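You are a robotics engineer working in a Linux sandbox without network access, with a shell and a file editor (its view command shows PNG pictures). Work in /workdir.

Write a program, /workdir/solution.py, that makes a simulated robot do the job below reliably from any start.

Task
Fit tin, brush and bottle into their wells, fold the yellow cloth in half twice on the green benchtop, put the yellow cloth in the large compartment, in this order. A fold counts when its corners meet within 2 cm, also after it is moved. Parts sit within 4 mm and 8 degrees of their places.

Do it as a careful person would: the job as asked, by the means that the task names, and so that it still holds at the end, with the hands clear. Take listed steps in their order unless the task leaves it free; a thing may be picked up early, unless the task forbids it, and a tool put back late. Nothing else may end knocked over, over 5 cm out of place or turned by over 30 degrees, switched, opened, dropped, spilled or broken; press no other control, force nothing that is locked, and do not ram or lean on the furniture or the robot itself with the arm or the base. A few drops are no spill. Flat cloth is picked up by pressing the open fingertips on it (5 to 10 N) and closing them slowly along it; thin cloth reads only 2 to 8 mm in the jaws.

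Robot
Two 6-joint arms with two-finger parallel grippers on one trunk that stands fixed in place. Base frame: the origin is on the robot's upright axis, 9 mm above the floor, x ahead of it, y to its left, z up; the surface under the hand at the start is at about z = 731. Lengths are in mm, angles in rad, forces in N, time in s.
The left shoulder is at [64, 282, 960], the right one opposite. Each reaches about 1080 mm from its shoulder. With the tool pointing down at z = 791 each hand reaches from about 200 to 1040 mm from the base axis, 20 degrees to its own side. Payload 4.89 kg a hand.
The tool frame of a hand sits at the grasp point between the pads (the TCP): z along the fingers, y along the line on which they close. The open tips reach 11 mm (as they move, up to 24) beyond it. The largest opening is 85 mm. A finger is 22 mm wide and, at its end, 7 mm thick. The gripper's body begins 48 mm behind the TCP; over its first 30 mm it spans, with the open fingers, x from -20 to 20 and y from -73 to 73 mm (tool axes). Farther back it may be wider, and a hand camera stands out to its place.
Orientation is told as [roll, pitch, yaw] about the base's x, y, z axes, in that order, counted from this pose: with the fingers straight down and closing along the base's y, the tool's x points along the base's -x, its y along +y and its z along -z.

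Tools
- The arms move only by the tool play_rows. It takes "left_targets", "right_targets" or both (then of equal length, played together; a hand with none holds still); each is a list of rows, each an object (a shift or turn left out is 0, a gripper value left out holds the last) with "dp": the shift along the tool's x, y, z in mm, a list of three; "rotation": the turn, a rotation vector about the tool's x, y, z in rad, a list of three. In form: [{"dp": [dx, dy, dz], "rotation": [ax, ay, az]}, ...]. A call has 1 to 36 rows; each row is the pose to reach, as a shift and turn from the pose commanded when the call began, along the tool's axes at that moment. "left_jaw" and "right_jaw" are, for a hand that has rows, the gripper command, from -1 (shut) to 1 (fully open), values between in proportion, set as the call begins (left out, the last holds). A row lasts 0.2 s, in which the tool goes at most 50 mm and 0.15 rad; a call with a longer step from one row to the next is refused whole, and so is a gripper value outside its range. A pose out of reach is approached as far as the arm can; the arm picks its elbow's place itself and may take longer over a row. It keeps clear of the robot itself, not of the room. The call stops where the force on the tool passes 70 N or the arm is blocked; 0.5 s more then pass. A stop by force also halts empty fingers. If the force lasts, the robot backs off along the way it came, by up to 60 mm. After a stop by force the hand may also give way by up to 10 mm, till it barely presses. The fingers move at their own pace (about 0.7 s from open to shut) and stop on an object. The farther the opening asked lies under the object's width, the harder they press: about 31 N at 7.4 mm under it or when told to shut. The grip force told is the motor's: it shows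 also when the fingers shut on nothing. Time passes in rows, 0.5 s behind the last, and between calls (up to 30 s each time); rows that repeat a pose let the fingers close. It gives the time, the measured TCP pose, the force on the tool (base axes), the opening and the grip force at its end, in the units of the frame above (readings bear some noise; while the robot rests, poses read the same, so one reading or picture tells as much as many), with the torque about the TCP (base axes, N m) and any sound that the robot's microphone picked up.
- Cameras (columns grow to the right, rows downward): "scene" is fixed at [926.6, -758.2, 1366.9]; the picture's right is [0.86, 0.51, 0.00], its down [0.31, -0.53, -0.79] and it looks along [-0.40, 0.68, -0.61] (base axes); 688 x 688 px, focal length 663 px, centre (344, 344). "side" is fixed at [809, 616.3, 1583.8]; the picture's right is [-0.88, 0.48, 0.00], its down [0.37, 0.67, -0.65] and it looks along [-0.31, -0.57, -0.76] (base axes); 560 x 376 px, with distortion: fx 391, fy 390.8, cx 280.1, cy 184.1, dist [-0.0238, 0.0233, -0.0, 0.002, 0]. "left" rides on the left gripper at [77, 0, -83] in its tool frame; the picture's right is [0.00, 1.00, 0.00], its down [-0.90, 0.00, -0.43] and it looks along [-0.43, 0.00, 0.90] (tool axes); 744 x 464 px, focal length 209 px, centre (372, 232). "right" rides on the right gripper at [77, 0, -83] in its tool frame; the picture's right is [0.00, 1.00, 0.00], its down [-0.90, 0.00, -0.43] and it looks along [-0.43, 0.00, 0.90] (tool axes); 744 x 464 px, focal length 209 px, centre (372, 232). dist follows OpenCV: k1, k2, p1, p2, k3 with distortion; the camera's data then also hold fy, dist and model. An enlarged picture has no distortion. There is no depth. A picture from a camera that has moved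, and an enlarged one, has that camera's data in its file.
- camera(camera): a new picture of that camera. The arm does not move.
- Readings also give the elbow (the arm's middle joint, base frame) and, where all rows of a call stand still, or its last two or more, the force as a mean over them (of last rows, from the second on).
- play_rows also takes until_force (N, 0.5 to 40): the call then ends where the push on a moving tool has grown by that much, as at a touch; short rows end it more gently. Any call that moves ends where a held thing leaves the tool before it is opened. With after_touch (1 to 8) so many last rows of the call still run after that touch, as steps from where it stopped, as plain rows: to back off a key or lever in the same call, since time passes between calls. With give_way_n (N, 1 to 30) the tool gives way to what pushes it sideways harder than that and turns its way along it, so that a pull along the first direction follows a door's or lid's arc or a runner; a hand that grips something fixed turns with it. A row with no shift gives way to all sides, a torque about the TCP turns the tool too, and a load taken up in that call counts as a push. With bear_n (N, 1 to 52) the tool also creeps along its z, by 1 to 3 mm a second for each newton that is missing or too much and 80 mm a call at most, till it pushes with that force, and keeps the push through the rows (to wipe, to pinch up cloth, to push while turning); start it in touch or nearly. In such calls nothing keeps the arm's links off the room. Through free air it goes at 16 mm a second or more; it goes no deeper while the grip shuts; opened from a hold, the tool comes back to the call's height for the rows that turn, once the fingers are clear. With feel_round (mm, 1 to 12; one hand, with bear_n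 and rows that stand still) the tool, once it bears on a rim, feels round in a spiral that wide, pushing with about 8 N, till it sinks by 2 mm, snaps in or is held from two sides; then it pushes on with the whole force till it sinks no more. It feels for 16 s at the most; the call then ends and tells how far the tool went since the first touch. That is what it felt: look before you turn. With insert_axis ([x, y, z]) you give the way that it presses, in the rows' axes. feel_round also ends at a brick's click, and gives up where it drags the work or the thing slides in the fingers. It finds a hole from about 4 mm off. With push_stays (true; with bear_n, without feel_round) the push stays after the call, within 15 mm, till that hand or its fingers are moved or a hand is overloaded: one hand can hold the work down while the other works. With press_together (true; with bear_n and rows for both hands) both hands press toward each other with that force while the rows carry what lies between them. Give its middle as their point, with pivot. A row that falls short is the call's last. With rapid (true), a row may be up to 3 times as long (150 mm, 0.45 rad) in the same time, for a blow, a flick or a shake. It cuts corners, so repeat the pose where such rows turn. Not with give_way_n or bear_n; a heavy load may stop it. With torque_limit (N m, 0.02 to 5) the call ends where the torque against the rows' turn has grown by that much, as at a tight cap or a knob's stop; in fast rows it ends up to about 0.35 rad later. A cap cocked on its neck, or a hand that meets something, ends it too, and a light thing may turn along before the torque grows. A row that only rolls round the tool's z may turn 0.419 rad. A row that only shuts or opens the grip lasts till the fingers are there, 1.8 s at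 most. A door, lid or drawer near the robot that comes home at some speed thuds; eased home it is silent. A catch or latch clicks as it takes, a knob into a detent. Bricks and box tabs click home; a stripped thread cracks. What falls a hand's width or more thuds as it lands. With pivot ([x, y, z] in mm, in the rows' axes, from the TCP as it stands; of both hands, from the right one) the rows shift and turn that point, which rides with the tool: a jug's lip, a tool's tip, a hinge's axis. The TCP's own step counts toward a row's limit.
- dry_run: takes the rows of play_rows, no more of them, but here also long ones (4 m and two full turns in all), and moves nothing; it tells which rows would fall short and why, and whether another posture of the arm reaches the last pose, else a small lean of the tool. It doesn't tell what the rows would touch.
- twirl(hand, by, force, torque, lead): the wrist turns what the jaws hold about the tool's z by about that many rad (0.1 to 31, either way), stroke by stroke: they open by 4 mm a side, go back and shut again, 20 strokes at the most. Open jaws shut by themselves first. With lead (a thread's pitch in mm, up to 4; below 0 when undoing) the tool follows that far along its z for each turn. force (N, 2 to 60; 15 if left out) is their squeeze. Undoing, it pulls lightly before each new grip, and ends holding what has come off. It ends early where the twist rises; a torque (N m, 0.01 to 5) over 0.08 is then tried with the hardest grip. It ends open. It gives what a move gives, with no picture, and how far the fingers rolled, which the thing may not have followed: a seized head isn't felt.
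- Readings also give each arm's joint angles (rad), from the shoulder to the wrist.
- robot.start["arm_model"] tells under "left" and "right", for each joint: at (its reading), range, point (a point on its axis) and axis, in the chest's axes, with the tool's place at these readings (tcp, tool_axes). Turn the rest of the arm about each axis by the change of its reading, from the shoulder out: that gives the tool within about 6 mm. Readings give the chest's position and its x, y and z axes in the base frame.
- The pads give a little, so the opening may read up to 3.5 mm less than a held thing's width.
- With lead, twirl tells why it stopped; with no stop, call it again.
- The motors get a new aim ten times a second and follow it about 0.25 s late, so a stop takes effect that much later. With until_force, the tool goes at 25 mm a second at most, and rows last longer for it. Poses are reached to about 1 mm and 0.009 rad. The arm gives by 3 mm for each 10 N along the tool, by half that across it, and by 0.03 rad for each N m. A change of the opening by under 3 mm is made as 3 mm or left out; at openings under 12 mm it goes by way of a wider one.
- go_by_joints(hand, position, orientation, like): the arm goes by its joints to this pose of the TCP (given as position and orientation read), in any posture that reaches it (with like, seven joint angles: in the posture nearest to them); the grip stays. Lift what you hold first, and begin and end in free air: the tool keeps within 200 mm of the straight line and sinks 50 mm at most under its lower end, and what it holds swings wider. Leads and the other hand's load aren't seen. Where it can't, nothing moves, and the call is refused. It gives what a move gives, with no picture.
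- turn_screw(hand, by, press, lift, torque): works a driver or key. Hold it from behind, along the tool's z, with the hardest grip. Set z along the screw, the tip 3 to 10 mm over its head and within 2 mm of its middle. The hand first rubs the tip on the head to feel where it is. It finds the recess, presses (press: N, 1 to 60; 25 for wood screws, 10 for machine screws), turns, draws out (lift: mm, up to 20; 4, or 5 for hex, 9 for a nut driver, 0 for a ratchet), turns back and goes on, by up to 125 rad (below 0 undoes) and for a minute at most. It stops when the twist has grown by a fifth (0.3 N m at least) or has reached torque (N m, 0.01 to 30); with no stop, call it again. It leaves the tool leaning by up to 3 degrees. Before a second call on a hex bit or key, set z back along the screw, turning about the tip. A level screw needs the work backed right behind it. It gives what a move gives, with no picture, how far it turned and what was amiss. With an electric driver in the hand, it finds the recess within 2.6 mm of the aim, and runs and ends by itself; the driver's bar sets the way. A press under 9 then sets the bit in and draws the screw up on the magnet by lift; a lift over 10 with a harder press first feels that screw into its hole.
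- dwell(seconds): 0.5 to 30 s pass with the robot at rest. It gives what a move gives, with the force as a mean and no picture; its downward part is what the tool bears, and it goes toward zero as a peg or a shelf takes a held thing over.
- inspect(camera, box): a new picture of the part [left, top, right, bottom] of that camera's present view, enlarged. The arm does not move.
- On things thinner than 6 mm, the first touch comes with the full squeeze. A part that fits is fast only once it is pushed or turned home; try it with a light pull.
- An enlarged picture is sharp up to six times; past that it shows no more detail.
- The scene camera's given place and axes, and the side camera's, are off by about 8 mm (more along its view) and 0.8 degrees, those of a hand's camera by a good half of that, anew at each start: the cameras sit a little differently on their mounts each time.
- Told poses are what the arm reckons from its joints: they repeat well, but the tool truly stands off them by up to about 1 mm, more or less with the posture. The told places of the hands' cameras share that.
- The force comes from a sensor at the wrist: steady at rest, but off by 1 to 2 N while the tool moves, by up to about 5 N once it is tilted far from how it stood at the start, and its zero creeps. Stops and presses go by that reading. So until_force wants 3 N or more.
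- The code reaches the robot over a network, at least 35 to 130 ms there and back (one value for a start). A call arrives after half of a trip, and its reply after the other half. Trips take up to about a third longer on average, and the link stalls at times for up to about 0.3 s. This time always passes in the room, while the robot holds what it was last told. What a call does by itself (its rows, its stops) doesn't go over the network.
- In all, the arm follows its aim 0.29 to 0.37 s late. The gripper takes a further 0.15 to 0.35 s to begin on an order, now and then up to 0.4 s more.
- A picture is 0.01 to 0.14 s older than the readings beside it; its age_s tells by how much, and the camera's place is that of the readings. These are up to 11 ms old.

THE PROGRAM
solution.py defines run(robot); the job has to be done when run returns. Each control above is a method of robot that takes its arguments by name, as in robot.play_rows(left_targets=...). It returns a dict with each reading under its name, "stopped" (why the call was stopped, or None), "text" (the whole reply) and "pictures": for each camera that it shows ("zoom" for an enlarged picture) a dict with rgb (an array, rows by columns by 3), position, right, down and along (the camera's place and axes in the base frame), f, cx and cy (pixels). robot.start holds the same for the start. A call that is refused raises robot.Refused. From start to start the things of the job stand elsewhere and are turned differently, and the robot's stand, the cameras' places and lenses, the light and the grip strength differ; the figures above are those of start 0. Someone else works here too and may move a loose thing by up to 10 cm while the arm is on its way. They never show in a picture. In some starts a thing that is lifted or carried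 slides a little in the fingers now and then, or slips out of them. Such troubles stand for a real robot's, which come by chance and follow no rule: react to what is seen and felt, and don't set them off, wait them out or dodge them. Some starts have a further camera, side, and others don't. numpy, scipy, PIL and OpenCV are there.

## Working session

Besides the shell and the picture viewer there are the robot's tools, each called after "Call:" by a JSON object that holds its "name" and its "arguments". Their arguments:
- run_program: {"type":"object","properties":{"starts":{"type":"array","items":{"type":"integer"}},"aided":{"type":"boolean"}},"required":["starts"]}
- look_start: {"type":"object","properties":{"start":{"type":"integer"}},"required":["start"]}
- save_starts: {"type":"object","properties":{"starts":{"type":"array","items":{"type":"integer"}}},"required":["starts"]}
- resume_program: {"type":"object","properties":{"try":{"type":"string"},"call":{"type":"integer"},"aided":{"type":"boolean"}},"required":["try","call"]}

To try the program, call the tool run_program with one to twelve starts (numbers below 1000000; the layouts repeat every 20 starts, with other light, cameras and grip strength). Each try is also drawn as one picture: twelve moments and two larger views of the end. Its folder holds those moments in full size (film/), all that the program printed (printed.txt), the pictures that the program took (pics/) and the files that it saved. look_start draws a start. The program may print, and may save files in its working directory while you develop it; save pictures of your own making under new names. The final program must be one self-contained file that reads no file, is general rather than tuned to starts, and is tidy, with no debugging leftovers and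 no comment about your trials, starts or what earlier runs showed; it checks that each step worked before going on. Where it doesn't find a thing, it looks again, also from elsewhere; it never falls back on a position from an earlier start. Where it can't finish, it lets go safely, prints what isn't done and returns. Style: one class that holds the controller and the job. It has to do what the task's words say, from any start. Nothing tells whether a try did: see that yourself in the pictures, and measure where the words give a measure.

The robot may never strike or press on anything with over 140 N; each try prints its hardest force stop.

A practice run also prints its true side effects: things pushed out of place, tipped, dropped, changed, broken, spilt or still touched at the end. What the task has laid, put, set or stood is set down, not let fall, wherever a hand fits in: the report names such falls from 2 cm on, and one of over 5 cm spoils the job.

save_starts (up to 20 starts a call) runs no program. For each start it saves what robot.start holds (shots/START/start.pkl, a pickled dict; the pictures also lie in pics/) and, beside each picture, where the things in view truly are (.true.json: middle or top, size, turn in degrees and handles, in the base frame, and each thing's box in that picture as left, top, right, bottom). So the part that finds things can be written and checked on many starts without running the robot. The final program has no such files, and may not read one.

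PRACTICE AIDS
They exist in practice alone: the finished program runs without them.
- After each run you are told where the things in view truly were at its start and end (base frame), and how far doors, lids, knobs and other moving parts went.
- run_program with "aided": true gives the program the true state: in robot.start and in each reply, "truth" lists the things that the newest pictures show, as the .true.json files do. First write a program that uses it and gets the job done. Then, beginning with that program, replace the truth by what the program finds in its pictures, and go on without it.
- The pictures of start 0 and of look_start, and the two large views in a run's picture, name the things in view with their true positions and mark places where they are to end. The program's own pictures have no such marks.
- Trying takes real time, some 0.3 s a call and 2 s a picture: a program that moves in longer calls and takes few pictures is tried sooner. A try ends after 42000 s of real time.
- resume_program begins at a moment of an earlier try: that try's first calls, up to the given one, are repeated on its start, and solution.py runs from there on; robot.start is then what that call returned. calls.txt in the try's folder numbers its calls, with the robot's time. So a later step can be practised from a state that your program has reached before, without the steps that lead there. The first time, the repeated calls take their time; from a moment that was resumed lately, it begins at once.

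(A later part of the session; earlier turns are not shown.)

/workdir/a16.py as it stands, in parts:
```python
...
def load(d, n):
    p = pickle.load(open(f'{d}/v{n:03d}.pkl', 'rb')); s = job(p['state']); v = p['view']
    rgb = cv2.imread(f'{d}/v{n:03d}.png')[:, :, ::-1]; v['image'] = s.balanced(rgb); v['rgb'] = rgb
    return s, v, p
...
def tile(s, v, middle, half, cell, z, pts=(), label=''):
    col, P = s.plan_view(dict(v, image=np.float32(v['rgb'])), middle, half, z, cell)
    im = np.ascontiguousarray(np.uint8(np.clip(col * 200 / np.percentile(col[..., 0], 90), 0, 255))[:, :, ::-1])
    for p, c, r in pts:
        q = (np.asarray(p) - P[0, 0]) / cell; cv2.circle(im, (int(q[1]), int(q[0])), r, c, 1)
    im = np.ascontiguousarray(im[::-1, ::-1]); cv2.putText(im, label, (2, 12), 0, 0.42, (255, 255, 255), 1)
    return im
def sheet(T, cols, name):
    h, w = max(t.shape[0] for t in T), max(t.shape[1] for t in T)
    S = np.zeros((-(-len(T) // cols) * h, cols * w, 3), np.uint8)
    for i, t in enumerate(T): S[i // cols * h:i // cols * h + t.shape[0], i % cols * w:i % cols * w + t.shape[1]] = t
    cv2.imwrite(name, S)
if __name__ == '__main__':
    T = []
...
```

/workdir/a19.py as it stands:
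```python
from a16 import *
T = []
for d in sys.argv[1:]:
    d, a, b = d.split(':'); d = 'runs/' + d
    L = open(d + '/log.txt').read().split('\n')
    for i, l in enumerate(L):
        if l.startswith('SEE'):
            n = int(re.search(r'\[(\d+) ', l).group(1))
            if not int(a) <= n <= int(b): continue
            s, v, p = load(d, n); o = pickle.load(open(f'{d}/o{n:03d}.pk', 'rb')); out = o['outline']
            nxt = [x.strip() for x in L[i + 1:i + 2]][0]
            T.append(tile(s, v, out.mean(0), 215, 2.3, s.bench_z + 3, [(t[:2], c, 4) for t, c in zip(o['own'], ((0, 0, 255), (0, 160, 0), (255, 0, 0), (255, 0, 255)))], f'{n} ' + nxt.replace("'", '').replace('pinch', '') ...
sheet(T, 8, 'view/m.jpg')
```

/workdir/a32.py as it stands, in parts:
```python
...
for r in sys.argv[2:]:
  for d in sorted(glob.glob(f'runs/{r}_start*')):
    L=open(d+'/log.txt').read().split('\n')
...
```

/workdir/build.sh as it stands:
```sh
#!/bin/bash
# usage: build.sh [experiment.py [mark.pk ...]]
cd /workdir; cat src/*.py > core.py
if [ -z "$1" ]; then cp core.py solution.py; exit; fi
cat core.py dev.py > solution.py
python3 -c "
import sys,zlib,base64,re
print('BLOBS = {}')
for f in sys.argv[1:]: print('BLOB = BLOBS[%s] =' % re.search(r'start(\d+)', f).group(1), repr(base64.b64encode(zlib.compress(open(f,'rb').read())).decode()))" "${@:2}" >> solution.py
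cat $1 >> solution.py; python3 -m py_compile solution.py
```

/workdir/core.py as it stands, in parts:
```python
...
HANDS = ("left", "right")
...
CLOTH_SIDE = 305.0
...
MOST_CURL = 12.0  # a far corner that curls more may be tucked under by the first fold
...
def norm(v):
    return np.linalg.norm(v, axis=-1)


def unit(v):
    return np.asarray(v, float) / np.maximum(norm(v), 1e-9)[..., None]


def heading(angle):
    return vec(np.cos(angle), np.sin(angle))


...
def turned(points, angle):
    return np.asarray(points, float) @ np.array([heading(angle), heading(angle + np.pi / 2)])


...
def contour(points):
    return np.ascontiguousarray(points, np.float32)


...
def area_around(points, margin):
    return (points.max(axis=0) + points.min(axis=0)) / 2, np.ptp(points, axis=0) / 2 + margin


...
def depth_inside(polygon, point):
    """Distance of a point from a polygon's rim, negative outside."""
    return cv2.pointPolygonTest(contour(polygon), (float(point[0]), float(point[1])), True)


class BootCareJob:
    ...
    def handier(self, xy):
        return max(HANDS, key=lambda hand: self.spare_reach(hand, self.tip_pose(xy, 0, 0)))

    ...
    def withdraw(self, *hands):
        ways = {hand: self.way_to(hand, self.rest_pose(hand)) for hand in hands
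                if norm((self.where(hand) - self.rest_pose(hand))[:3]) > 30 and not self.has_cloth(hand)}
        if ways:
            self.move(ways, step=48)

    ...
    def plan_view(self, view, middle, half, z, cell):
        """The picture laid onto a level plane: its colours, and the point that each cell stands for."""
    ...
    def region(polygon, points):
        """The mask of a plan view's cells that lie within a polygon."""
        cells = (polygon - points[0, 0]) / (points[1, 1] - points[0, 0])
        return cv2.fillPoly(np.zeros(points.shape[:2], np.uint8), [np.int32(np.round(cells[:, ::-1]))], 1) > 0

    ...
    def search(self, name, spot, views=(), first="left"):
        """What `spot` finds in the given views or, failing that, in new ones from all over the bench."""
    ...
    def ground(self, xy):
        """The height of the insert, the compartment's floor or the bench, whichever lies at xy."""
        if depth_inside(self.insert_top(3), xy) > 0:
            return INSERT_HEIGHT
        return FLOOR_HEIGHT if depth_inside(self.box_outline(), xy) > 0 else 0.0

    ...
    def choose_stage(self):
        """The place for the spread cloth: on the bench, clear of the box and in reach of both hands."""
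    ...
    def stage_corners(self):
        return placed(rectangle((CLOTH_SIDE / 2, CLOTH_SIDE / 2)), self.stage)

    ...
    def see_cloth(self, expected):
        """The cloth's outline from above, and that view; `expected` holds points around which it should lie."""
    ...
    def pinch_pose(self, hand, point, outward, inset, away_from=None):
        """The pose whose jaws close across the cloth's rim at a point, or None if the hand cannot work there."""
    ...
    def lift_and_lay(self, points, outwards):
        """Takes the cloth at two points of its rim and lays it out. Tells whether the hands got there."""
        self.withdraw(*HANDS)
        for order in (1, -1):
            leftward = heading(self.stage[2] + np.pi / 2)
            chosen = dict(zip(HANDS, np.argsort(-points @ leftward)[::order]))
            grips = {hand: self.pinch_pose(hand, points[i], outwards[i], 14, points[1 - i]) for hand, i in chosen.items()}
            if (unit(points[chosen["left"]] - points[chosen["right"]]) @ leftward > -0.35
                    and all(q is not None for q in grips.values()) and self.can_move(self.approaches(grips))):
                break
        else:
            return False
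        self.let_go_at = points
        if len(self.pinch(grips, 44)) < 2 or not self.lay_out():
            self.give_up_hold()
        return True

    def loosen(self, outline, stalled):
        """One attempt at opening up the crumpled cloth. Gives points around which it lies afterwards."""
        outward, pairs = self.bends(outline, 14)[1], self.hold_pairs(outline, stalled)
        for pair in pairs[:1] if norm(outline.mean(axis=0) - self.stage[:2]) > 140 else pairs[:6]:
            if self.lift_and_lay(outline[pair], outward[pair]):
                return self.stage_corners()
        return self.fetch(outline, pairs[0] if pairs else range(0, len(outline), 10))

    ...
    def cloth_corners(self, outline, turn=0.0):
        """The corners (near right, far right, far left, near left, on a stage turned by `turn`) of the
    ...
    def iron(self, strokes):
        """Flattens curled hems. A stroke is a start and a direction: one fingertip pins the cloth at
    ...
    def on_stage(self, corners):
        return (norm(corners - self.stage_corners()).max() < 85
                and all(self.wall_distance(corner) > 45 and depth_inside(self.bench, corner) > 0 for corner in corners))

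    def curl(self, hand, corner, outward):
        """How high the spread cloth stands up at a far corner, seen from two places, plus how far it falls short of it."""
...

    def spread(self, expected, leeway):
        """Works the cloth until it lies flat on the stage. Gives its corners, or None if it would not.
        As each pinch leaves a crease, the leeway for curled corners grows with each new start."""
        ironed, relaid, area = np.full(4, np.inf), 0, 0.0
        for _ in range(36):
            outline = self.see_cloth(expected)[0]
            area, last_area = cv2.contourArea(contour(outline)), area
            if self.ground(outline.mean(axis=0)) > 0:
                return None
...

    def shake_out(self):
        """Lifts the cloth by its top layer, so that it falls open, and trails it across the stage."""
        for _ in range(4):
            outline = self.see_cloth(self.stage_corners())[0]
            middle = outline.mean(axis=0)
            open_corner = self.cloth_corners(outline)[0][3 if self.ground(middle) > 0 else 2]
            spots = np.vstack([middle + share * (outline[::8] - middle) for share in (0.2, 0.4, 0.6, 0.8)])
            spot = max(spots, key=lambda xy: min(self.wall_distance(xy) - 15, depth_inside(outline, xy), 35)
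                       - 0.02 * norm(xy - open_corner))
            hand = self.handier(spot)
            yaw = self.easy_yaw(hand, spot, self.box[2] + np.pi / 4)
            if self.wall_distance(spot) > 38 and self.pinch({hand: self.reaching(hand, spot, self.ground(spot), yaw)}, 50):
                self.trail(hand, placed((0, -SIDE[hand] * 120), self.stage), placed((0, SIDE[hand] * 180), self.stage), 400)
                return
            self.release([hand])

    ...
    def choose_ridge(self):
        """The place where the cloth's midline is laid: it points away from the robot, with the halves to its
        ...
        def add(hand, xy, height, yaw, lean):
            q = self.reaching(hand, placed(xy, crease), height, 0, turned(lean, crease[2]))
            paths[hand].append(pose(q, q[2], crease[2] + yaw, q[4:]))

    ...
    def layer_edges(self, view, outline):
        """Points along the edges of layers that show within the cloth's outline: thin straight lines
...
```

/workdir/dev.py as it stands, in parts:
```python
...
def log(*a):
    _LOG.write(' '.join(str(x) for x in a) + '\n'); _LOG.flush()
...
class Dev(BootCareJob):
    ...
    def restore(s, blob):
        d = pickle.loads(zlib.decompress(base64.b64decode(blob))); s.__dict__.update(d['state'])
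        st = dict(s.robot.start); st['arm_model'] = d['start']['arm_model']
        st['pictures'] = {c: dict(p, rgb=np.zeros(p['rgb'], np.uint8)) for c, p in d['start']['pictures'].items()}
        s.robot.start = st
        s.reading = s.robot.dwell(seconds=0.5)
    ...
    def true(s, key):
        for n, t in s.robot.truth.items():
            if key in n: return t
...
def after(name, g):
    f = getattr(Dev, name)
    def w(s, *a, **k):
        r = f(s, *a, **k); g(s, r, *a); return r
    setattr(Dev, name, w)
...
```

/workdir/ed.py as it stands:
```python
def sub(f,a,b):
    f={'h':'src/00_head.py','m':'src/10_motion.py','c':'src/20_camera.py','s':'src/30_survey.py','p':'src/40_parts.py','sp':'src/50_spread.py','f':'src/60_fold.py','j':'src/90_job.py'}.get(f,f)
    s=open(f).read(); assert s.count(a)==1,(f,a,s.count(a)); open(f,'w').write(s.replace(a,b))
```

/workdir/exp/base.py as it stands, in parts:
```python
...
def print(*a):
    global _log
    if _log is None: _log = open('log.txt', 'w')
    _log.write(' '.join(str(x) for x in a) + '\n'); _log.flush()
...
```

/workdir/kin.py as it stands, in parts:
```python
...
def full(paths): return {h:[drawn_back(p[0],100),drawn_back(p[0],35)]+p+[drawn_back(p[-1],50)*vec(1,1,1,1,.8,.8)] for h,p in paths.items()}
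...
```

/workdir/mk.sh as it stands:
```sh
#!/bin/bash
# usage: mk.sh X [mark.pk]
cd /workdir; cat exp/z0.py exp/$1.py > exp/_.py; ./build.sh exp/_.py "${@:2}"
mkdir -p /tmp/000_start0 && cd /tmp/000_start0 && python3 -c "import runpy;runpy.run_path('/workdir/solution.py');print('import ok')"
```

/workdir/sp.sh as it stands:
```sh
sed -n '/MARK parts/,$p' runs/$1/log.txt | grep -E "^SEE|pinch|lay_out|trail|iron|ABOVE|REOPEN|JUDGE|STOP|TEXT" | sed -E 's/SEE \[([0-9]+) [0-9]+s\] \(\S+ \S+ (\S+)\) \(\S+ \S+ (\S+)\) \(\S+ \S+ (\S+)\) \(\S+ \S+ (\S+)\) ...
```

View /workdir/view/m.jpg

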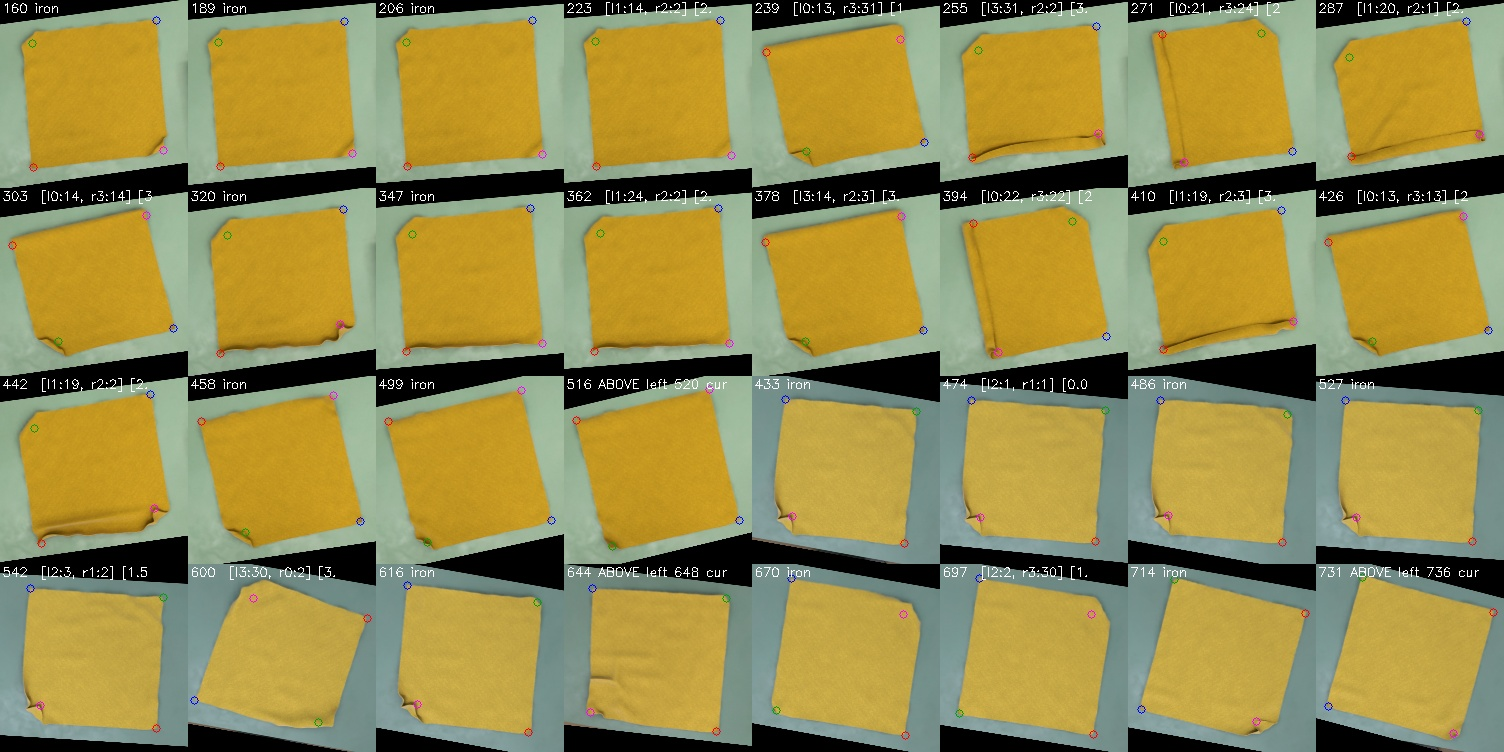

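```bash
cd /workdir && cat exp/m0.py; cat > a33.py <<'EOF'
from a16 import *
from multiprocessing import Pool
def one(d):
    R=[]; seen=set()
    for f in sorted(glob.glob(d+'/o???.pk')):
        o=pickle.load(open(f,'rb')); n=o['view']
        if o['open']<0.88: continue
        s,v,p=load(d,n); out=o['outline']; c,stray=s.cloth_corners(out)
        if stray>60: continue
        b=[-depth_inside(out,x) for x in c]
        if max(b)<11: continue
        e=s.layer_edges(v,out)[len(out):]
        for i in range(4):
            if b[i]>=11:
                k=norm(o['own'][:,:2]-c[i]).argmin(); z=o['own'][k,2]-s.bench_z; inside=depth_inside(out,o['own'][k,:2]); m=int((norm(e-c[i])<2*b[i]+25).sum())
                lab=f"{d[5:8]}_{d[14:]}:{n} c{i} b{b[i]:.0f} z{z:.0f} e{m}"
                R.append((lab+(' NEW' if k not in seen else ''),k not in seen,z,m,tile(s,v,c[i]-35*unit(c[i]-c.mean(0)),45,0.65,s.bench_z+3,[(o['own'][k,:2],(255,0,0),2)],lab[4:].replace(' c','c').split(':')[0]+f' c{i} z{z:.0f} e{m}'))); seen.add(k)
    return R
if __name__=='__main__':
    R=sum(Pool(2).map(one,[d for r in sys.argv[1:] for d in sorted(glob.glob(f'runs/{r}_start*'))]),[])
    pickle.dump(R,open('view/a33.pk','wb'))
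    N=sorted([r for r in R if r[1]],key=lambda r:r[2])
    for r in N: print(r[0][:-4],end=' | ')
    print(); print('all: low z',sorted(r[3] for r in R if r[2]<4.5)); print('high z',sorted(r[3] for r in R if r[2]>=4.5))
    sheet([r[4] for r in N],11,'view/m.jpg')
EOF
time python3 a33.py 104 109 110
```

```text
def snap(s, tag, at, half=230, cam='scene'):
    if cam not in s.robot.start['pictures']: cam = 'scene'
    p = s.robot.start['pictures'][cam]
    c = vec(at[0], at[1], s.bench_z + at[2]); d = c - p['position']; z = d @ p['along']
    x, y, r = p['cx'] + p['f'] * (d @ p['right']) / z, p['cy'] + p['f'] * (d @ p['down']) / z, p['f'] * half / z
    H, W = p['rgb'].shape[:2]
    box = [int(np.clip(x - r, 0, W - 40)), int(np.clip(y - r * .7, 0, H - 40)), int(np.clip(x + r, 40, W)), int(np.clip(y + r * .7, 40, H))]
    cv2.imwrite(f'{tag}.png', s.robot.inspect(camera=cam, box=box)['pictures']['zoom']['rgb'][:, :, ::-1])
def tipshot(s, h, tag):
    cv2.imwrite(f'{tag}.png', s.robot.inspect(camera=h, box=[272, 180, 472, 305])['pictures']['zoom']['rgb'][:, :, ::-1])
def up(q, d): return at_height(q, q[2] + d)
def clear_parts(s):
    spots = [placed(p, s.T) for p in ((-300, 570), (-200, 570), (-100, 570), (0, 570), (100, 570), (-300, 470))]
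    for name in PARTS:
        part = PARTS[name]
        for _ in range(3):
            p = tplace(s, name)
            if tovu(s, p)[1] > min(tovu(s, s.stage)[1] + 380, 520): break
            for n in PARTS: s.places[n] = tplace(s, n)
            g = pose(p, s.bench_z + 4 + tip_length(part['width']), s.grasp_yaw('left', name, p))
            s.travel('left', at_height(g, g[2] + 75), part['width'] + 16)
            if norm((tplace(s, name) - p)[:2]) > 3: continue
            s.move({'left': g}, step=15); s.grip({'left': 0})
            spot = next(x for x in spots if min(norm(x - tplace(s, n)[:2]) for n in PARTS) > 85)
            e = pose(spot, g[2] + 5, s.arm_bearing('left', spot))
            s.move({'left': [up(g, 100), up(e, 95), up(e, 15)]}); s.move({'left': e}, step=8); s.grip({'left': 85}, rows=3); s.rise('left', 130)
def begin(s):
    cheat(s); s.heap = own(s)[:, :2]
    for hand in ('right', 'left'): any(s.calibrate(hand) for _ in range(3))
    s.choose_stage(); clear_parts(s); s.mark('parts'); s.heap = np.array(s.true('cloth')['corners'])[:, :2]
def quadof(s, c, turn=0.0): return s.cloth_corners(s.see_cloth(c)[0], turn)[0]
_mv2 = Dev.move
def _move2(s, goals, *a, **k):
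    r = _mv2(s, goals, *a, **k)
    if getattr(s, 'verbose', 0): R(s, 'mv')
    return r
Dev.move = _move2
109_58:213 c0 b13 z-0 e0 | 110_58:210 c3 b28 z-0 e0 | 104_31:269 c1 b13 z-0 e0 | 110_52:184 c1 b21 z0 e0 | 109_50:217 c3 b11 z0 e0 | 104_38:164 c0 b45 z0 e0 | 109_42:129 c0 b11 z1 e0 | 104_26:184 c3 b17 z1 e0 | 109_49:181 c2 b13 z1 e0 | 109_49:197 c1 b25 z1 e0 | 109_49:621 c0 b11 z1 e0 | 110_46:201 c3 b20 z2 e0 | 110_59:160 c0 b15 z2 e207 | 110_59:160 c2 b19 z2 e0 | 109_58:197 c0 b17 z4 e0 | 104_22:146 c0 b14 z4 e0 | 109_50:217 c2 b12 z7 e0 | 104_30:224 c0 b20 z10 e162 | 110_45:200 c3 b12 z11 e0 | 104_31:269 c3 b13 z11 e151 | 109_40:289 c0 b14 z11 e152 | 109_43:156 c0 b16 z12 e160 | 104_39:188 c0 b12 z12 e0 | 110_49:172 c0 b15 z12 e167 | 109_48:190 c3 b14 z12 e167 | 110_47:148 c0 b20 z12 e160 | 109_42:145 c0 b14 z13 e90 | 104_25:234 c3 b14 z13 e0 | 104_32:195 c0 b13 z13 e94 | 104_34:163 c3 b19 z13 e150 | 109_48:151 c0 b21 z13 e186 | 110_54:166 c2 b14 z14 e71 | 109_40:235 c3 b14 z14 e0 | 109_58:197 c2 b19 z16 e0 | 110_54:166 c0 b22 z16 e147 | 104_22:162 c0 b15 z16 e133 | 104_27:177 c0 b21 z17 e367 | 104_27:143 c2 b14 z19 e77 | 110_47:148 c2 b13 z19 e72 | 110_56:167 c0 b23 z20 e233 | 104_26:184 c1 b19 z20 e67 | 109_44:247 c0 b22 z20 e155 | 110_20:180 c0 b15 z21 e192 | 110_52:213 c2 b22 z25 e121 | 104_36:191 c0 b13 z25 e89 | 110_51:203 c0 b11 z30 e167 | 
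all: low z [0, 0, 0, 0, 0, 0, 0, 0, 0, 0, 0, 0, 0, 0, 0, 0, 0, 0, 0, 0, 0, 0, 0, 0, 0, 0, 0, 0, 0, 0, 0, 0, 0, 0, 0, 0, 0, 0, 0, 0, 0, 0, 0, 0, 0, 0, 0, 0, 0, 0, 0, 0, 0, 0, 0, 0, 0, 0, 207, 217, 271, 285, 306, 314, 316, 328, 369]
high z [0, 0, 0, 0, 0, 0, 0, 0, 0, 0, 0, 0, 0, 0, 0, 0, 0, 67, 71, 72, 77, 82, 86, 89, 90, 94, 103, 108, 115, 119, 121, 124, 131, 133, 137, 147, 149, 150, 151, 152, 152, 155, 160, 160, 160, 162, 162, 167, 167, 167, 168, 186, 192, 197, 199, 213, 226, 232, 233, 248, 258, 259, 261, 267, 281, 324, 327, 328, 348, 365, 366, 367, 401, 413, 421, 428, 457, 458, 479, 672]
real	0m49.539s
user	1m28.344s
sys	0m1.389s
```

View /workdir/view/m.jpg

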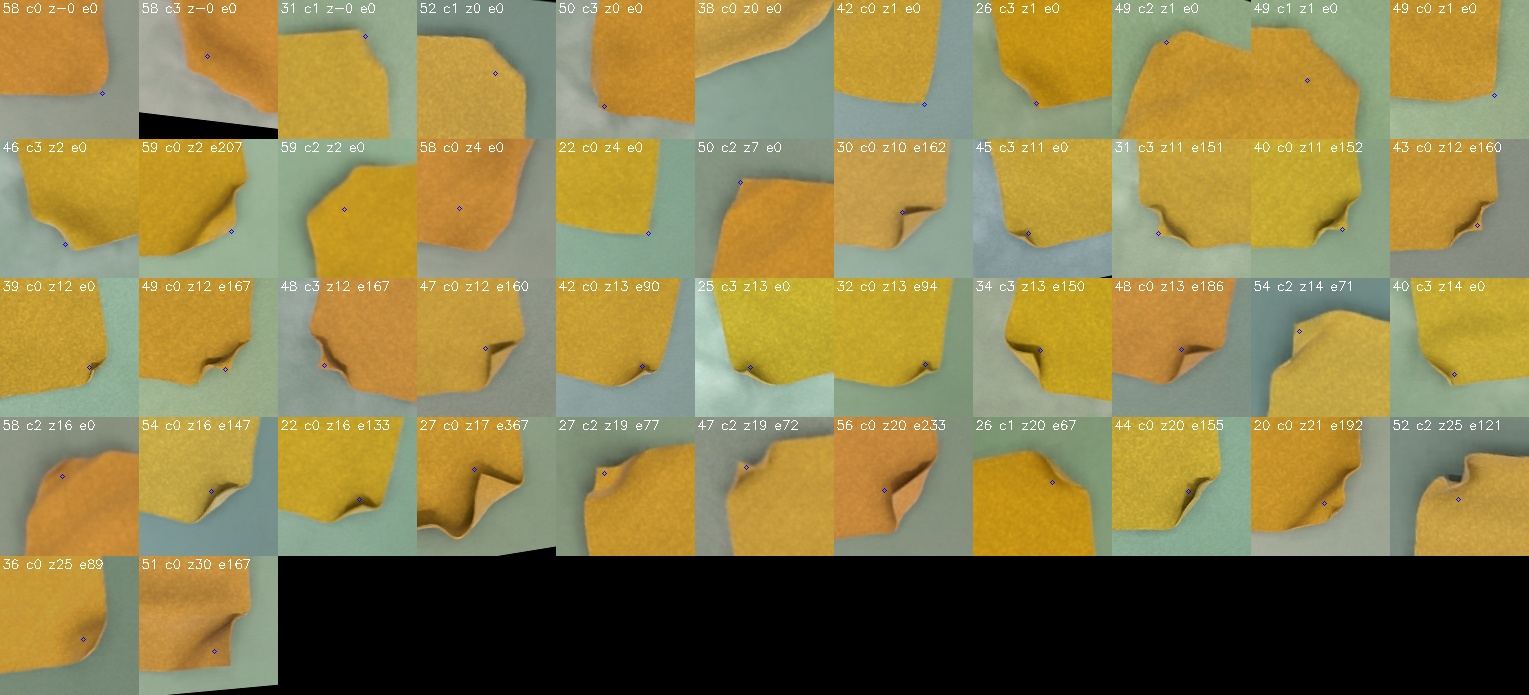

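```bash
cd /workdir && for d in $(ls -d runs/*_start* | awk -F_ '!s[$1]++'); do grep -hE "stops = \(\(|STOPS *=|LAY[A-Z_]* = \(\(" $d/solution.py 2>/dev/null | sed "s|^ *|${d:5:3} |"; done | awk '{k=$0; sub(/^[0-9]+ /,"",k); if(!(k in s)){s[k]=1; print}}' | cut -c1-220; grep -l "def lay_out" exp/*.py; for r in 030 047 053 060; do d=$(ls -d runs/${r}_start* | head -1); grep -A32 "def lay_out" $d/solution.py | grep -E "[0-9]{3}" | cut -c1-200; echo; done
```

```text
020 stops = ((half + 20, 305, 0), (half - 45, 225, 0.1), (55 - half, 40, 0.9), (25 - half, 15, 1))
021 stops = ((0.03, 25, 0), (0.3, 0.85 * apex * span, 0), (0.5, apex * span, 0), (0.7, 0.75 * apex * span, lean / 2), (0.9, 35, lean), (1, low, lean))
065 LAYING_WAY = ((85, 145, 0.0), (40, 105, 0.25), (-45, 30, 0.9), (-62, 15, 1.0))
068 LAYING_WAY = ((165, 170, 0.5), (135, 142, 0.6), (80, 122, 0.8), (20, 90, 1.0), (-38, 42, 1.0), (-62, 15, 1.0))
071 LAYING_WAY = ((185, 170, 0.5), (180, 155, 0.5), (130, 142, 0.6), (80, 129, 0.8), (10, 100, 1.0), (-40, 45, 1.0), (-62, 15, 1.0))
073 LAYING_WAY = ((170, 160, 0.5), (50, 100, 0.8), (-48, 36, 1.0), (-62, 15, 1.0))
081 LAYING_WAY = ((232, 160, 0.35), (112, 100, 0.56), (14, 36, 0.7), (0, 15, 0.7))
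086 stops = ((far - 5, 305, 0), (far - 70, 225, 0.1), (far - 275, 40, 0.9), (25 - half, 15, 1))
087 LAYING_WAY = ((300, 165, 0.55), (200, 115, 0.6), (60, 45, 0.7), (0, 15, 0.7))
        slack = max(norm(start["left"] - start["right"]) - 10, 150)
        if self.move({hand: [self.reaching(hand, start[hand], 130, self.where(hand)[3]),
                             holding(hand, slack, half + 25, 335)] for hand in HANDS}, step=25, rest=2):
            self.move({hand: holding(hand, CLOTH_SIDE + 50, half + 25, 335) for hand in HANDS}, step=5, until_force=3)
        stops = ((half + 20, 305, 0), (half - 45, 225, 0.1), (55 - half, 40, 0.9), (25 - half, 15, 1))

        slack = max(norm(start["left"] - start["right"]) - 10, 150)
        if self.move({hand: [self.reaching(hand, start[hand], 130, self.where(hand)[3]),
                             holding(hand, slack, half + 25, 335)] for hand in HANDS}, step=25, rest=2):
            self.move({hand: holding(hand, CLOTH_SIDE + 50, half + 25, 335) for hand in HANDS}, step=5, until_force=3)
        stops = ((half + 20, 305, 0), (half - 45, 225, 0.1), (55 - half, 40, 0.9), (25 - half, 15, 1))

        slack = max(norm(start["left"] - start["right"]) - 10, 150)
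        if self.move({hand: [self.reaching(hand, start[hand], 130, self.where(hand)[3]),
                             holding(hand, slack, half + 25, 335)] for hand in HANDS}, step=25, rest=2):
            self.move({hand: holding(hand, CLOTH_SIDE + 50, half + 25, 335) for hand in HANDS}, step=5, until_force=3)
        stops = ((half + 20, 305, 0), (half - 45, 225, 0.1), (55 - half, 40, 0.9), (25 - half, 15, 1))

        slack = max(norm(start["left"] - start["right"]) - 10, 150)
        if self.move({hand: [self.reaching(hand, start[hand], 130, self.where(hand)[3]),
                             holding(hand, slack, half + 25, 335)] for hand in HANDS}, step=25, rest=2):
            self.move({hand: holding(hand, CLOTH_SIDE + 50, half + 25, 335) for hand in HANDS}, step=5, until_force=3)
        stops = ((half + 20, 305, 0), (half - 45, 225, 0.1), (55 - half, 40, 0.9), (25 - half, 15, 1))
```

```bash
cd /workdir && cp -r src src_old_110 && python3 - <<'EOF'
from ed import sub
sub('sp','''        stops = ((far - 5, 305, 0), (far - 70, 225, 0.1), (far - 275, 40, 0.9), (25 - half, 15, 1))
''','''        stops = [(far + share * (25 - half - far), height, laid) for share, height, laid in SPREADING_WAY]
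''')
sub('h','''# The midline's way''','''# The hands' way as the hanging cloth is laid out: share of the way, height, and share of their turn.
# The lower hem slides from its first touch on, which sweeps its corners outward.
SPREADING_WAY = ((0.02, 312, 0), (0.17, 288, 0), (0.31, 260, 0.05), (0.48, 215, 0.15), (0.7, 135, 0.5), (0.91, 40, 0.9), (1, 15, 1))

# The midline's way''')
EOF
cat > exp/t1.py <<'EOF'
def _stop(s, r, *a):
    s.looks = getattr(s, 'looks', 0) + 1
    if s.looks >= 2: raise RuntimeError('enough')
after('see_cloth', _stop)
@guarded
def run(s):
    s.restore(BLOBS[START]); s.choose_stage(); s.choose_ridge()
    try: s.spread(s.stage_corners(), 0)
    except RuntimeError: pass
EOF
grep SEE runs/110_start52/log.txt | head -5 | cut -c1-150; ./mk.sh t1 runs/110_start{59,52}/mark_parts.pk runs/109_start49/mark_parts.pk
```

```text
SEE [139 371s] (-22 404 0) (-59 292 0) (15 145 0) (-93 324 0) open 0.28 quad [152. 329. 243.  85.] stray 40 [22. 16. 40. -4.]
SEE [155 425s] (7 344 0) (94 41 0) (-212 -13 0) (-200 257 30) open 0.83 quad [332. 321. 251. 267.] stray 39 [ 18.   9.  17. -10.]
SEE [167 454s] (16 337 0) (82 49 0) (-201 -19 0) (-199 263 26) open 0.85 quad [334. 322. 243. 277.] stray 31 [15. 28.  9. -4.]
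SEE [184 500s] (45 331 0) (57 36 0) (-206 -4 4) (-199 272 7) open 0.9 quad [295. 317. 278. 307.] stray 21 [-0. 21.  5.  5.]
SEE [197 530s] (62 322 0) (58 37 0) (-190 -13 1) (-187 268 7) open 0.9 quad [295. 317. 279. 311.] stray 32 [ 1. 32.  2.  7.]
import ok
```

Call:
{"name": "resume_program", "arguments": {"try": "110_start59", "call": 143, "aided": true}}

```text
start 59: the program ran to its end; ended at 424 s after 20 calls; force stops 0; side effects: none; picture: runs/111_start59/film.png
truly, at the start (base frame, mm): red balm tin middle [386.0, 344.0, 747.0], turned -136.0 degrees; boot brush middle [438.0, 3.0, 748.0], turned -159.0 degrees; small oil bottle middle [555.0, 134.0, 767.0], turned 29.0 degrees; yellow cloth middle [600.0, 255.0, 754.0], its own corners [[574.0, 378.0, 737.0], [599.0, 251.0, 735.0], [705.0, 143.0, 735.0], [518.0, 275.0, 744.0]], 29% lying open; green benchtop top [714.0, 61.0, 734.0], turned -82.0 degrees; large compartment top [570.0, -299.0, 738.0], turned -82.0 degrees; black care box middle [610.0, -293.0, 749.0], turned -82.0 degrees
truly, at the end (base frame, mm): red balm tin middle [702.0, -211.0, 765.0], turned 85.0 degrees; boot brush middle [714.0, -291.0, 766.0], turned 98.0 degrees; small oil bottle middle [723.0, -360.0, 785.0], turned -108.0 degrees; yellow cloth middle [657.0, 66.0, 735.0], its own corners [[493.0, 204.0, 748.0], [774.0, 213.0, 735.0], [831.0, -72.0, 735.0], [533.0, -95.0, 735.0]], 98% lying open; green benchtop top [714.0, 61.0, 734.0], turned -82.0 degrees; large compartment top [570.0, -299.0, 738.0], turned -82.0 degrees
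```

Call:
{"name": "resume_program", "arguments": {"try": "109_start49", "call": 181, "aided": true}}

```text
start 49: the program ran to its end; ended at 537 s after 22 calls; force stops 0; side effects: none; picture: runs/112_start49/film.png
truly, at the start (base frame, mm): red balm tin middle [490.0, 304.0, 749.0], turned -18.0 degrees; boot brush middle [509.0, 182.0, 751.0], turned -135.0 degrees; small oil bottle middle [426.0, -58.0, 770.0], turned -17.0 degrees; yellow cloth middle [691.0, 160.0, 757.0], its own corners [[706.0, 282.0, 738.0], [651.0, 163.0, 743.0], [747.0, 20.0, 738.0], [602.0, 196.0, 738.0]], 30% lying open; green benchtop top [727.0, -160.0, 737.0], turned -95.0 degrees; large compartment top [501.0, -474.0, 741.0], turned -95.0 degrees; black care box middle [541.0, -478.0, 752.0], turned -95.0 degrees
truly, at the end (base frame, mm): red balm tin middle [650.0, -420.0, 767.0], turned -163.0 degrees; boot brush middle [642.0, -501.0, 769.0], turned 85.0 degrees; small oil bottle middle [635.0, -569.0, 788.0], turned -141.0 degrees; yellow cloth middle [654.0, 8.0, 738.0], its own corners [[807.0, 161.0, 748.0], [510.0, 151.0, 751.0], [496.0, -152.0, 738.0], [810.0, -142.0, 748.0]], 99% lying open; green benchtop top [727.0, -160.0, 737.0], turned -95.0 degrees; large compartment top [501.0, -474.0, 741.0], turned -95.0 degrees
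```

```bash
cd /workdir; cat runs/111_start59/log.txt runs/112_start49/log.txt | cut -c1-200; python3 a19.py 111_start59:0:99 112_start49:0:99 110_start52:150:335
```

```text
SEE [4 376s] (43 198 2) (-178 152 2) (-159 -136 2) (38 -106 18) open 0.79 quad [258. 315. 248. 300.] stray 17 [-1. 17.  5.  5.]
  pinch ['l0:2', 'r3:8'] [1.7, 2.5]
  lay_out True 270.0
SEE [20 424s] (-199 172 15) (81 142 2) (97 -148 2) (-201 -129 2) open 0.98 quad [313. 312. 311. 315.] stray 19 [18.  3. 19.  6.]
END 423.9 real 100.00470662117004 cpu 1.969133617
SEE [6 490s] (-229 286 1) (58 207 1) (-2 -88 3) (-302 -9 1) open 0.98 quad [307. 313. 309. 315.] stray 13 [ 4.  3. 13.  9.]
  pinch ['l1:1', 'r2:0'] [2.3, 1.6]
  lay_out True 292.0
SEE [22 536s] (52 327 11) (-243 291 14) (-231 -12 1) (81 25 11) open 0.99 quad [313. 313. 311. 315.] stray 14 [ 0.  2.  4. 14.]
END 536.5 real 100.74149537086487 cpu 1.936816661
```

View /workdir/view/m.jpg

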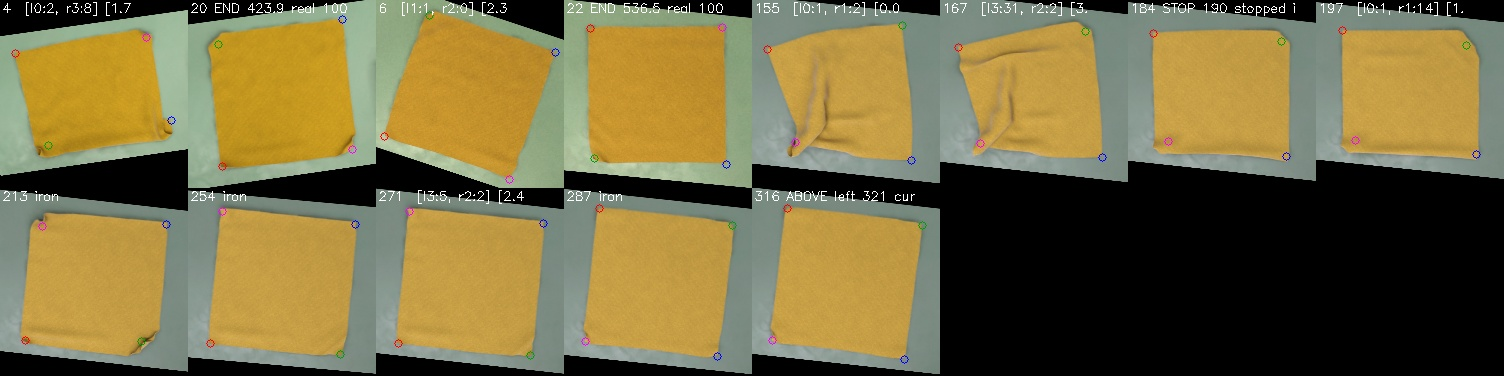

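```bash
cd /workdir && python3 - <<'EOF'
from ed import sub
sub('sp','''        """Takes the cloth at two points of its rim and lays it out. Tells whether the hands got there."""
        self.withdraw(*HANDS)
        for order in (1, -1):
            leftward = heading(self.stage[2] + np.pi / 2)
            chosen = dict(zip(HANDS, np.argsort(-points @ leftward)[::order]))
            grips = {hand: self.pinch_pose(hand, points[i], outwards[i], 14, points[1 - i]) for hand, i in chosen.items()}
            if (unit(points[chosen["left"]] - points[chosen["right"]]) @ leftward > -0.35
''','''        """Takes the cloth at two points of its rim, the first with the left hand if it can, and lays it out.
        Tells whether the hands got there."""
        self.withdraw(*HANDS)
        for order in ([0, 1], [1, 0]):
            grips = {hand: self.pinch_pose(hand, points[i], outwards[i], 14, points[1 - i]) for hand, i in zip(HANDS, order)}
            if (unit(np.subtract(*points[order])) @ heading(self.stage[2] + np.pi / 2) > -0.35
''')
sub('sp','''            if self.lift_and_lay(outline[pair], outward[pair]):
''','''            pair.sort(key=lambda index: outline[index] @ heading(self.stage[2] - np.pi / 2))
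            if self.lift_and_lay(outline[pair], outward[pair]):
''')
s=open('src/50_spread.py').read()
a=s.index('    def spread(self'); b=s.index('    def shake_out')
s=s[:a]+'''    def tucked_under(self, view, outline, corners, bluntness):
        """For each corner, whether it is missing from the outline without showing on top of the cloth."""
        edges = self.layer_edges(view, outline)[len(outline):]
        return (bluntness > (22, 13, 13, 22)) & ~(norm(edges[:, None] - corners) < 2 * bluntness + 25).any(axis=0)

    def spread(self, expected, leeway):
        """Works the cloth until it lies flat on the stage. Gives its corners, or None if it would not.
        As each pinch leaves a crease, the leeway for curled corners grows with each new start."""
        ironed, relaid, area = np.full(4, np.inf), 0, 0.0
        for _ in range(36):
            outline, view = self.see_cloth(expected)
            area, last_area = cv2.contourArea(contour(outline)), area
            if self.ground(outline.mean(axis=0)) > 0:
                return None
            corners, stray = self.cloth_corners(outline)
            misfit = abs(norm(corners - np.roll(corners, 1, axis=0)) - CLOTH_SIDE - 4)
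            bluntness = np.array([-depth_inside(outline, corner) for corner in corners])
            tucked = self.tucked_under(view, outline, corners, bluntness)
            tips = outline[[norm(outline - corner).argmin() for corner in corners]]
            diagonals = unit(corners - corners.mean(axis=0))
            if stray < 60 and misfit.max() < 16 and self.on_stage(corners) and not tucked.any():
                if (stray < 12 + leeway and bluntness.max() < (6 if np.isinf(ironed[0]) else 8 + leeway)
                        and all(self.curl(hand, corners[i], diagonals[i]) < MOST_CURL + leeway / 2
                                for hand, i in zip(HANDS, (2, 1)))):
                    return corners
                curled = np.flatnonzero((bluntness > 6) & (bluntness < ironed - 3))
                for i in curled:
                    outward = unit(unit(corners[i] - tips[i]) + diagonals[i])
                    self.iron({self.handier(corners[i]): (corners[i] - max(60, 2 * bluntness[i] + 18) * outward, outward)})
                if len(curled):
                    expected, ironed = corners, bluntness
                    continue
                leeway += 2.0
            expected, ironed = self.stage_corners(), np.full(4, np.inf)
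            if stray < 60 and all(misfit < (20, 80, 16, 80)):
                relaid += 1
                hems = [[2, 1], [1, 0], [3, 2]] if relaid % 4 else [[1, 0], [2, 1]]  # a rolled hem opens when it hangs lengthwise
                hems.sort(key=lambda hem: tucked[hem].any())
                if any(self.lift_and_lay(tips[hem], diagonals[hem]) for hem in hems):
                    continue
            expected = self.loosen(outline, stalled=abs(area - last_area) < 3500)
        return None

'''+s[b:]
open('src/50_spread.py','w').write(s)
sub('exp/t1.py','>= 2','>= 9')
EOF
cat >> exp/z0.py <<'EOF'
after('tucked_under', lambda s, r, *a: r.any() and s.true('cloth')['lies_open'] > 0.85 and log('  TUCKED', np.flatnonzero(r)))
EOF
sed -i 's/|STOP|TEXT/|STOP|TEXT|TUCKED/' sp.sh; sed -i "s/sed -n '\/MARK parts\/,\$p' runs\/\$1\/log.txt/sed -n '\/^SEE\/,\$p' runs\/\$1\/log.txt/" sp.sh; head -c 120 sp.sh; echo
./mk.sh t1 runs/110_start{59,52}/mark_parts.pk runs/109_start49/mark_parts.pk; python3 names.py core.py
```

```text
sed -n '/^SEE/,$p' runs/$1/log.txt | grep -E "^SEE|pinch|lay_out|trail|iron|ABOVE|REOPEN|JUDGE|STOP|TEXT|TUCKED" | sed -
import ok
undefined attrs []
unused methods ['__init__', 'run']
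undefined names ['trouble']
unused top ['run']
```

Call:
{"name": "resume_program", "arguments": {"try": "110_start59", "call": 143, "aided": true}}

```text
start 59: the program ran to its end; ended at 795 s after 168 calls; force stops 0; side effects: none; picture: runs/113_start59/film.png
truly, at the start (base frame, mm): red balm tin middle [386.0, 344.0, 747.0], turned -136.0 degrees; boot brush middle [438.0, 3.0, 748.0], turned -159.0 degrees; small oil bottle middle [555.0, 134.0, 767.0], turned 29.0 degrees; yellow cloth middle [600.0, 255.0, 754.0], its own corners [[574.0, 378.0, 737.0], [599.0, 251.0, 735.0], [705.0, 143.0, 735.0], [518.0, 275.0, 744.0]], 29% lying open; green benchtop top [714.0, 61.0, 734.0], turned -82.0 degrees; large compartment top [570.0, -299.0, 738.0], turned -82.0 degrees; black care box middle [610.0, -293.0, 749.0], turned -82.0 degrees
truly, at the end (base frame, mm): red balm tin middle [702.0, -211.0, 765.0], turned 85.0 degrees; boot brush middle [714.0, -291.0, 766.0], turned 98.0 degrees; small oil bottle middle [723.0, -360.0, 785.0], turned -108.0 degrees; yellow cloth middle [630.0, 87.0, 736.0], its own corners [[506.0, -94.0, 748.0], [451.0, 213.0, 735.0], [759.0, 268.0, 740.0], [808.0, -40.0, 735.0]], 100% lying open; green benchtop top [714.0, 61.0, 734.0], turned -82.0 degrees; large compartment top [570.0, -299.0, 738.0], turned -82.0 degrees
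```

```bash
cd /workdir; bash sp.sh 113_start59; python3 a19.py 113_start59:0:999
```

```text
4 o0.79 z2,2,2,18 s 17 [-2 17 5 5.] l0:2, r1:31 L
20 o0.79 z2,2,6,18 s 15 [ 3 6 15 5.] l1:41, r2:47 L
37 o0.79 z2,2,2,19 s 14 [ 3 14 6 6.] l0:2, r1:40 L
54 o0.79 z8,2,2,19 s 23 [23 7 13 1.] l3:14, r0:3 L
70 o0.97 z2,21,2,20 s 24 [17 24 5 15.] TUCKED [1] l2:2, r3:7
82 o0.95 z2,21,2,19 s 23 [12 23 3 20.] TUCKED [1] l1:10, r0:2 L
98 o0.95 z16,21,8,2 s 35 [20 19 1 35.] iron iron STOP 134 stopped in row 5 (right hand): the held thing left the tool; the commanded pose is now the measured one iron
139 o0.99 z15,2,8,2 s 11 [ 1 8 0 11.] iron iron
168 o1.0 z15,2,7,2 s 7 [1 7 0 5.]
```

View /workdir/view/m.jpg

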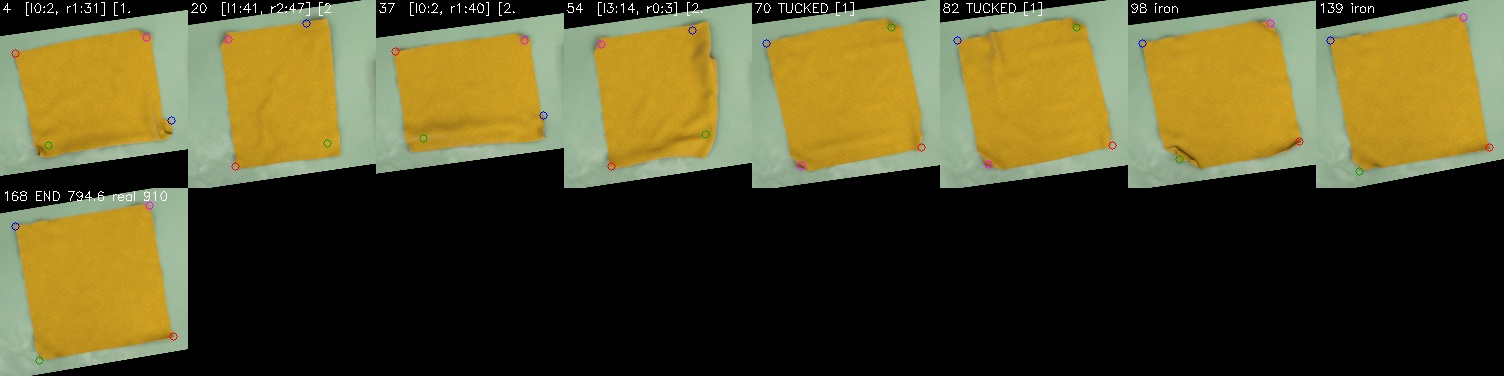

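```bash
cd /workdir && cp src_old_110/50_spread.py src/50_spread.py && sed -i '/tucked_under/d' exp/z0.py && python3 - <<'EOF'
from ed import sub
sub('sp','''        stops = ((far - 5, 305, 0), (far - 70, 225, 0.1), (far - 275, 40, 0.9), (25 - half, 15, 1))
''','''        stops = [(far + share * (25 - half - far), height, laid) for share, height, laid in SPREADING_WAY]
''')
sub('h','{"left": (-6.0, 0.0), "right": (2.0, 0.0)}','{"left": (-5.0, 0.0), "right": (3.0, 0.0)}')
sub('h','sides=(156, 156, 150, 156), tolerance=22','sides=(156, 156, 151, 156), tolerance=23')
EOF
./build.sh; cat > a34.py <<'EOF'
from a16 import *
from multiprocessing import Pool
def maps(self, view, outline):
    cell = 0.5
    colours, points = self.plan_view(view, *area_around(outline, 5), self.bench_z + 3, cell)
    depth = ndimage.distance_transform_edt(self.region(outline, points)) * cell
    shade, inside = np.log(colours[..., 0] + colours[..., 1]), np.float32(depth > 2)
    smooth = cv2.GaussianBlur(shade * inside, (0, 0), 3) / (cv2.GaussianBlur(inside, (0, 0), 3) + 1e-6)
    offsets, best = np.dstack(np.mgrid[-20:21, -20:21]) * cell, np.zeros(depth.shape)
    for angle in np.arange(0, np.pi, np.pi / 18):
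        across, along = np.moveaxis(turned(offsets, angle), -1, 0)
        bell = np.exp(-(across / 0.8) ** 2 / 2 - (along / 4.0) ** 2 / 2)
        strength = np.hypot(*(cv2.filter2D(inside * (shade - smooth), -1, np.float32(bell * wave(1.6 * across))) for wave in (np.cos, np.sin)))
        best=np.maximum(best,strength/np.median(strength[depth > 4]))
    return best*(depth>4),points
def one(a):
    d,n,box,l=a
    s,v,p=load(d,n); o=pickle.load(open(f'{d}/o{n:03d}.pk','rb')); out=o['outline']
    c,stray=s.cloth_corners(out,1.57 if box else 0); B,P=maps(s,v,out); lab,k=ndimage.label(B>6,np.ones((3,3))); R=[]
    for j in range(1,k+1):
        m=(lab==j); pts=np.float32(P[m]); r=cv2.minEnclosingCircle(pts)[1]; near=norm(pts-c[2])<60
        if r<=8 or not near.any(): continue
        dep=np.array([depth_inside(c,x) for x in pts[near]])
        if dep.max()>9: R.append('d%.0f r%.0f S%.0f/%.0f near%.0f'%(dep.max(),r,B[m].max(),B[m][near][dep>dep.max()-4].max(),norm(pts-c[2]).min()))
    return f"{d[5:8]}_{d[14:]} {'box' if box else 'ben'} {l} : "+' , '.join(R) if R else None
if __name__=='__main__':
  J=[]
  for r in sys.argv[1:]:
    for d in sorted(glob.glob(f'runs/{r}_start*')):
        L=open(d+'/log.txt').read().split('\n')
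        for i,l in enumerate(L):
            if l.startswith('SEE'): n=int(re.search(r'\[(\d+) ',l).group(1))
            if re.match('REL (judged|seen2|end)',l) and 'xy' in l: J.append((d,n,any(x.startswith('REL stowed') for x in L[i-4:i]),re.search(r'xy \d+ 3d \d+',l).group(0)))
  for x in Pool(2).map(one,J):
    if x: print(x)
EOF
python3 a34.py 102 104 109 110
```

```text
102_0 box xy 9 3d 15 : d10 r77 S36/31 near9
102_0 ben xy 21 3d 22 : d18 r86 S58/23 near9
102_0 box xy 32 3d 34 : d29 r89 S32/17 near19
102_1 box xy 8 3d 8 : d10 r22 S18/18 near11
102_10 box xy 9 3d 14 : d13 r41 S32/31 near12
102_10 box xy 18 3d 20 : d12 r32 S25/21 near20
102_12 box xy 19 3d 28 : d15 r30 S38/37 near17
102_13 box xy 10 3d 13 : d12 r18 S14/14 near13 , d9 r45 S14/12 near46
102_13 ben xy 56 3d 73 : d38 r80 S41/17 near12
102_13 box xy 31 3d 31 : d41 r87 S38/37 near25
102_15 box xy 9 3d 10 : d11 r28 S17/16 near10
102_5 box xy 21 3d 30 : d17 r78 S35/22 near14
102_6 box xy 21 3d 27 : d21 r12 S35/21 near15
102_6 box xy 8 3d 11 : d11 r76 S31/31 near10
104_25 box xy 10 3d 18 : d11 r77 S37/37 near8
104_31 box xy 11 3d 13 : d11 r44 S27/19 near14
104_31 box xy 8 3d 15 : d10 r75 S29/24 near10
104_38 box xy 15 3d 23 : d13 r78 S21/21 near13
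109_40 box xy 8 3d 11 : d10 r43 S17/17 near12
109_49 ben xy 12 3d 21 : d15 r50 S39/37 near11
109_53 ben xy 20 3d 24 : d12 r23 S37/22 near16
109_53 box xy 18 3d 21 : d10 r28 S30/30 near11
110_45 box xy 10 3d 15 : d10 r20 S32/27 near10
110_52 ben xy 309 3d 309 : d10 r12 S27/23 near9
110_52 ben xy 23 3d 27 : d33 r49 S63/16 near18
110_52 box xy 11 3d 11 : d10 r28 S23/23 near10
110_54 ben xy 17 3d 22 : d14 r14 S9/9 near14
110_54 box xy 19 3d 19 : d28 r10 S7/7 near33 , d20 r77 S22/16 near19
110_57 box xy 13 3d 14 : d12 r24 S15/15 near12
110_58 ben xy 16 3d 16 : d10 r45 S24/23 near14
110_58 box xy 15 3d 15 : d13 r40 S23/15 near16
110_58 ben xy 12 3d 12 : d20 r15 S10/10 near34 , d13 r31 S18/16 near12
```

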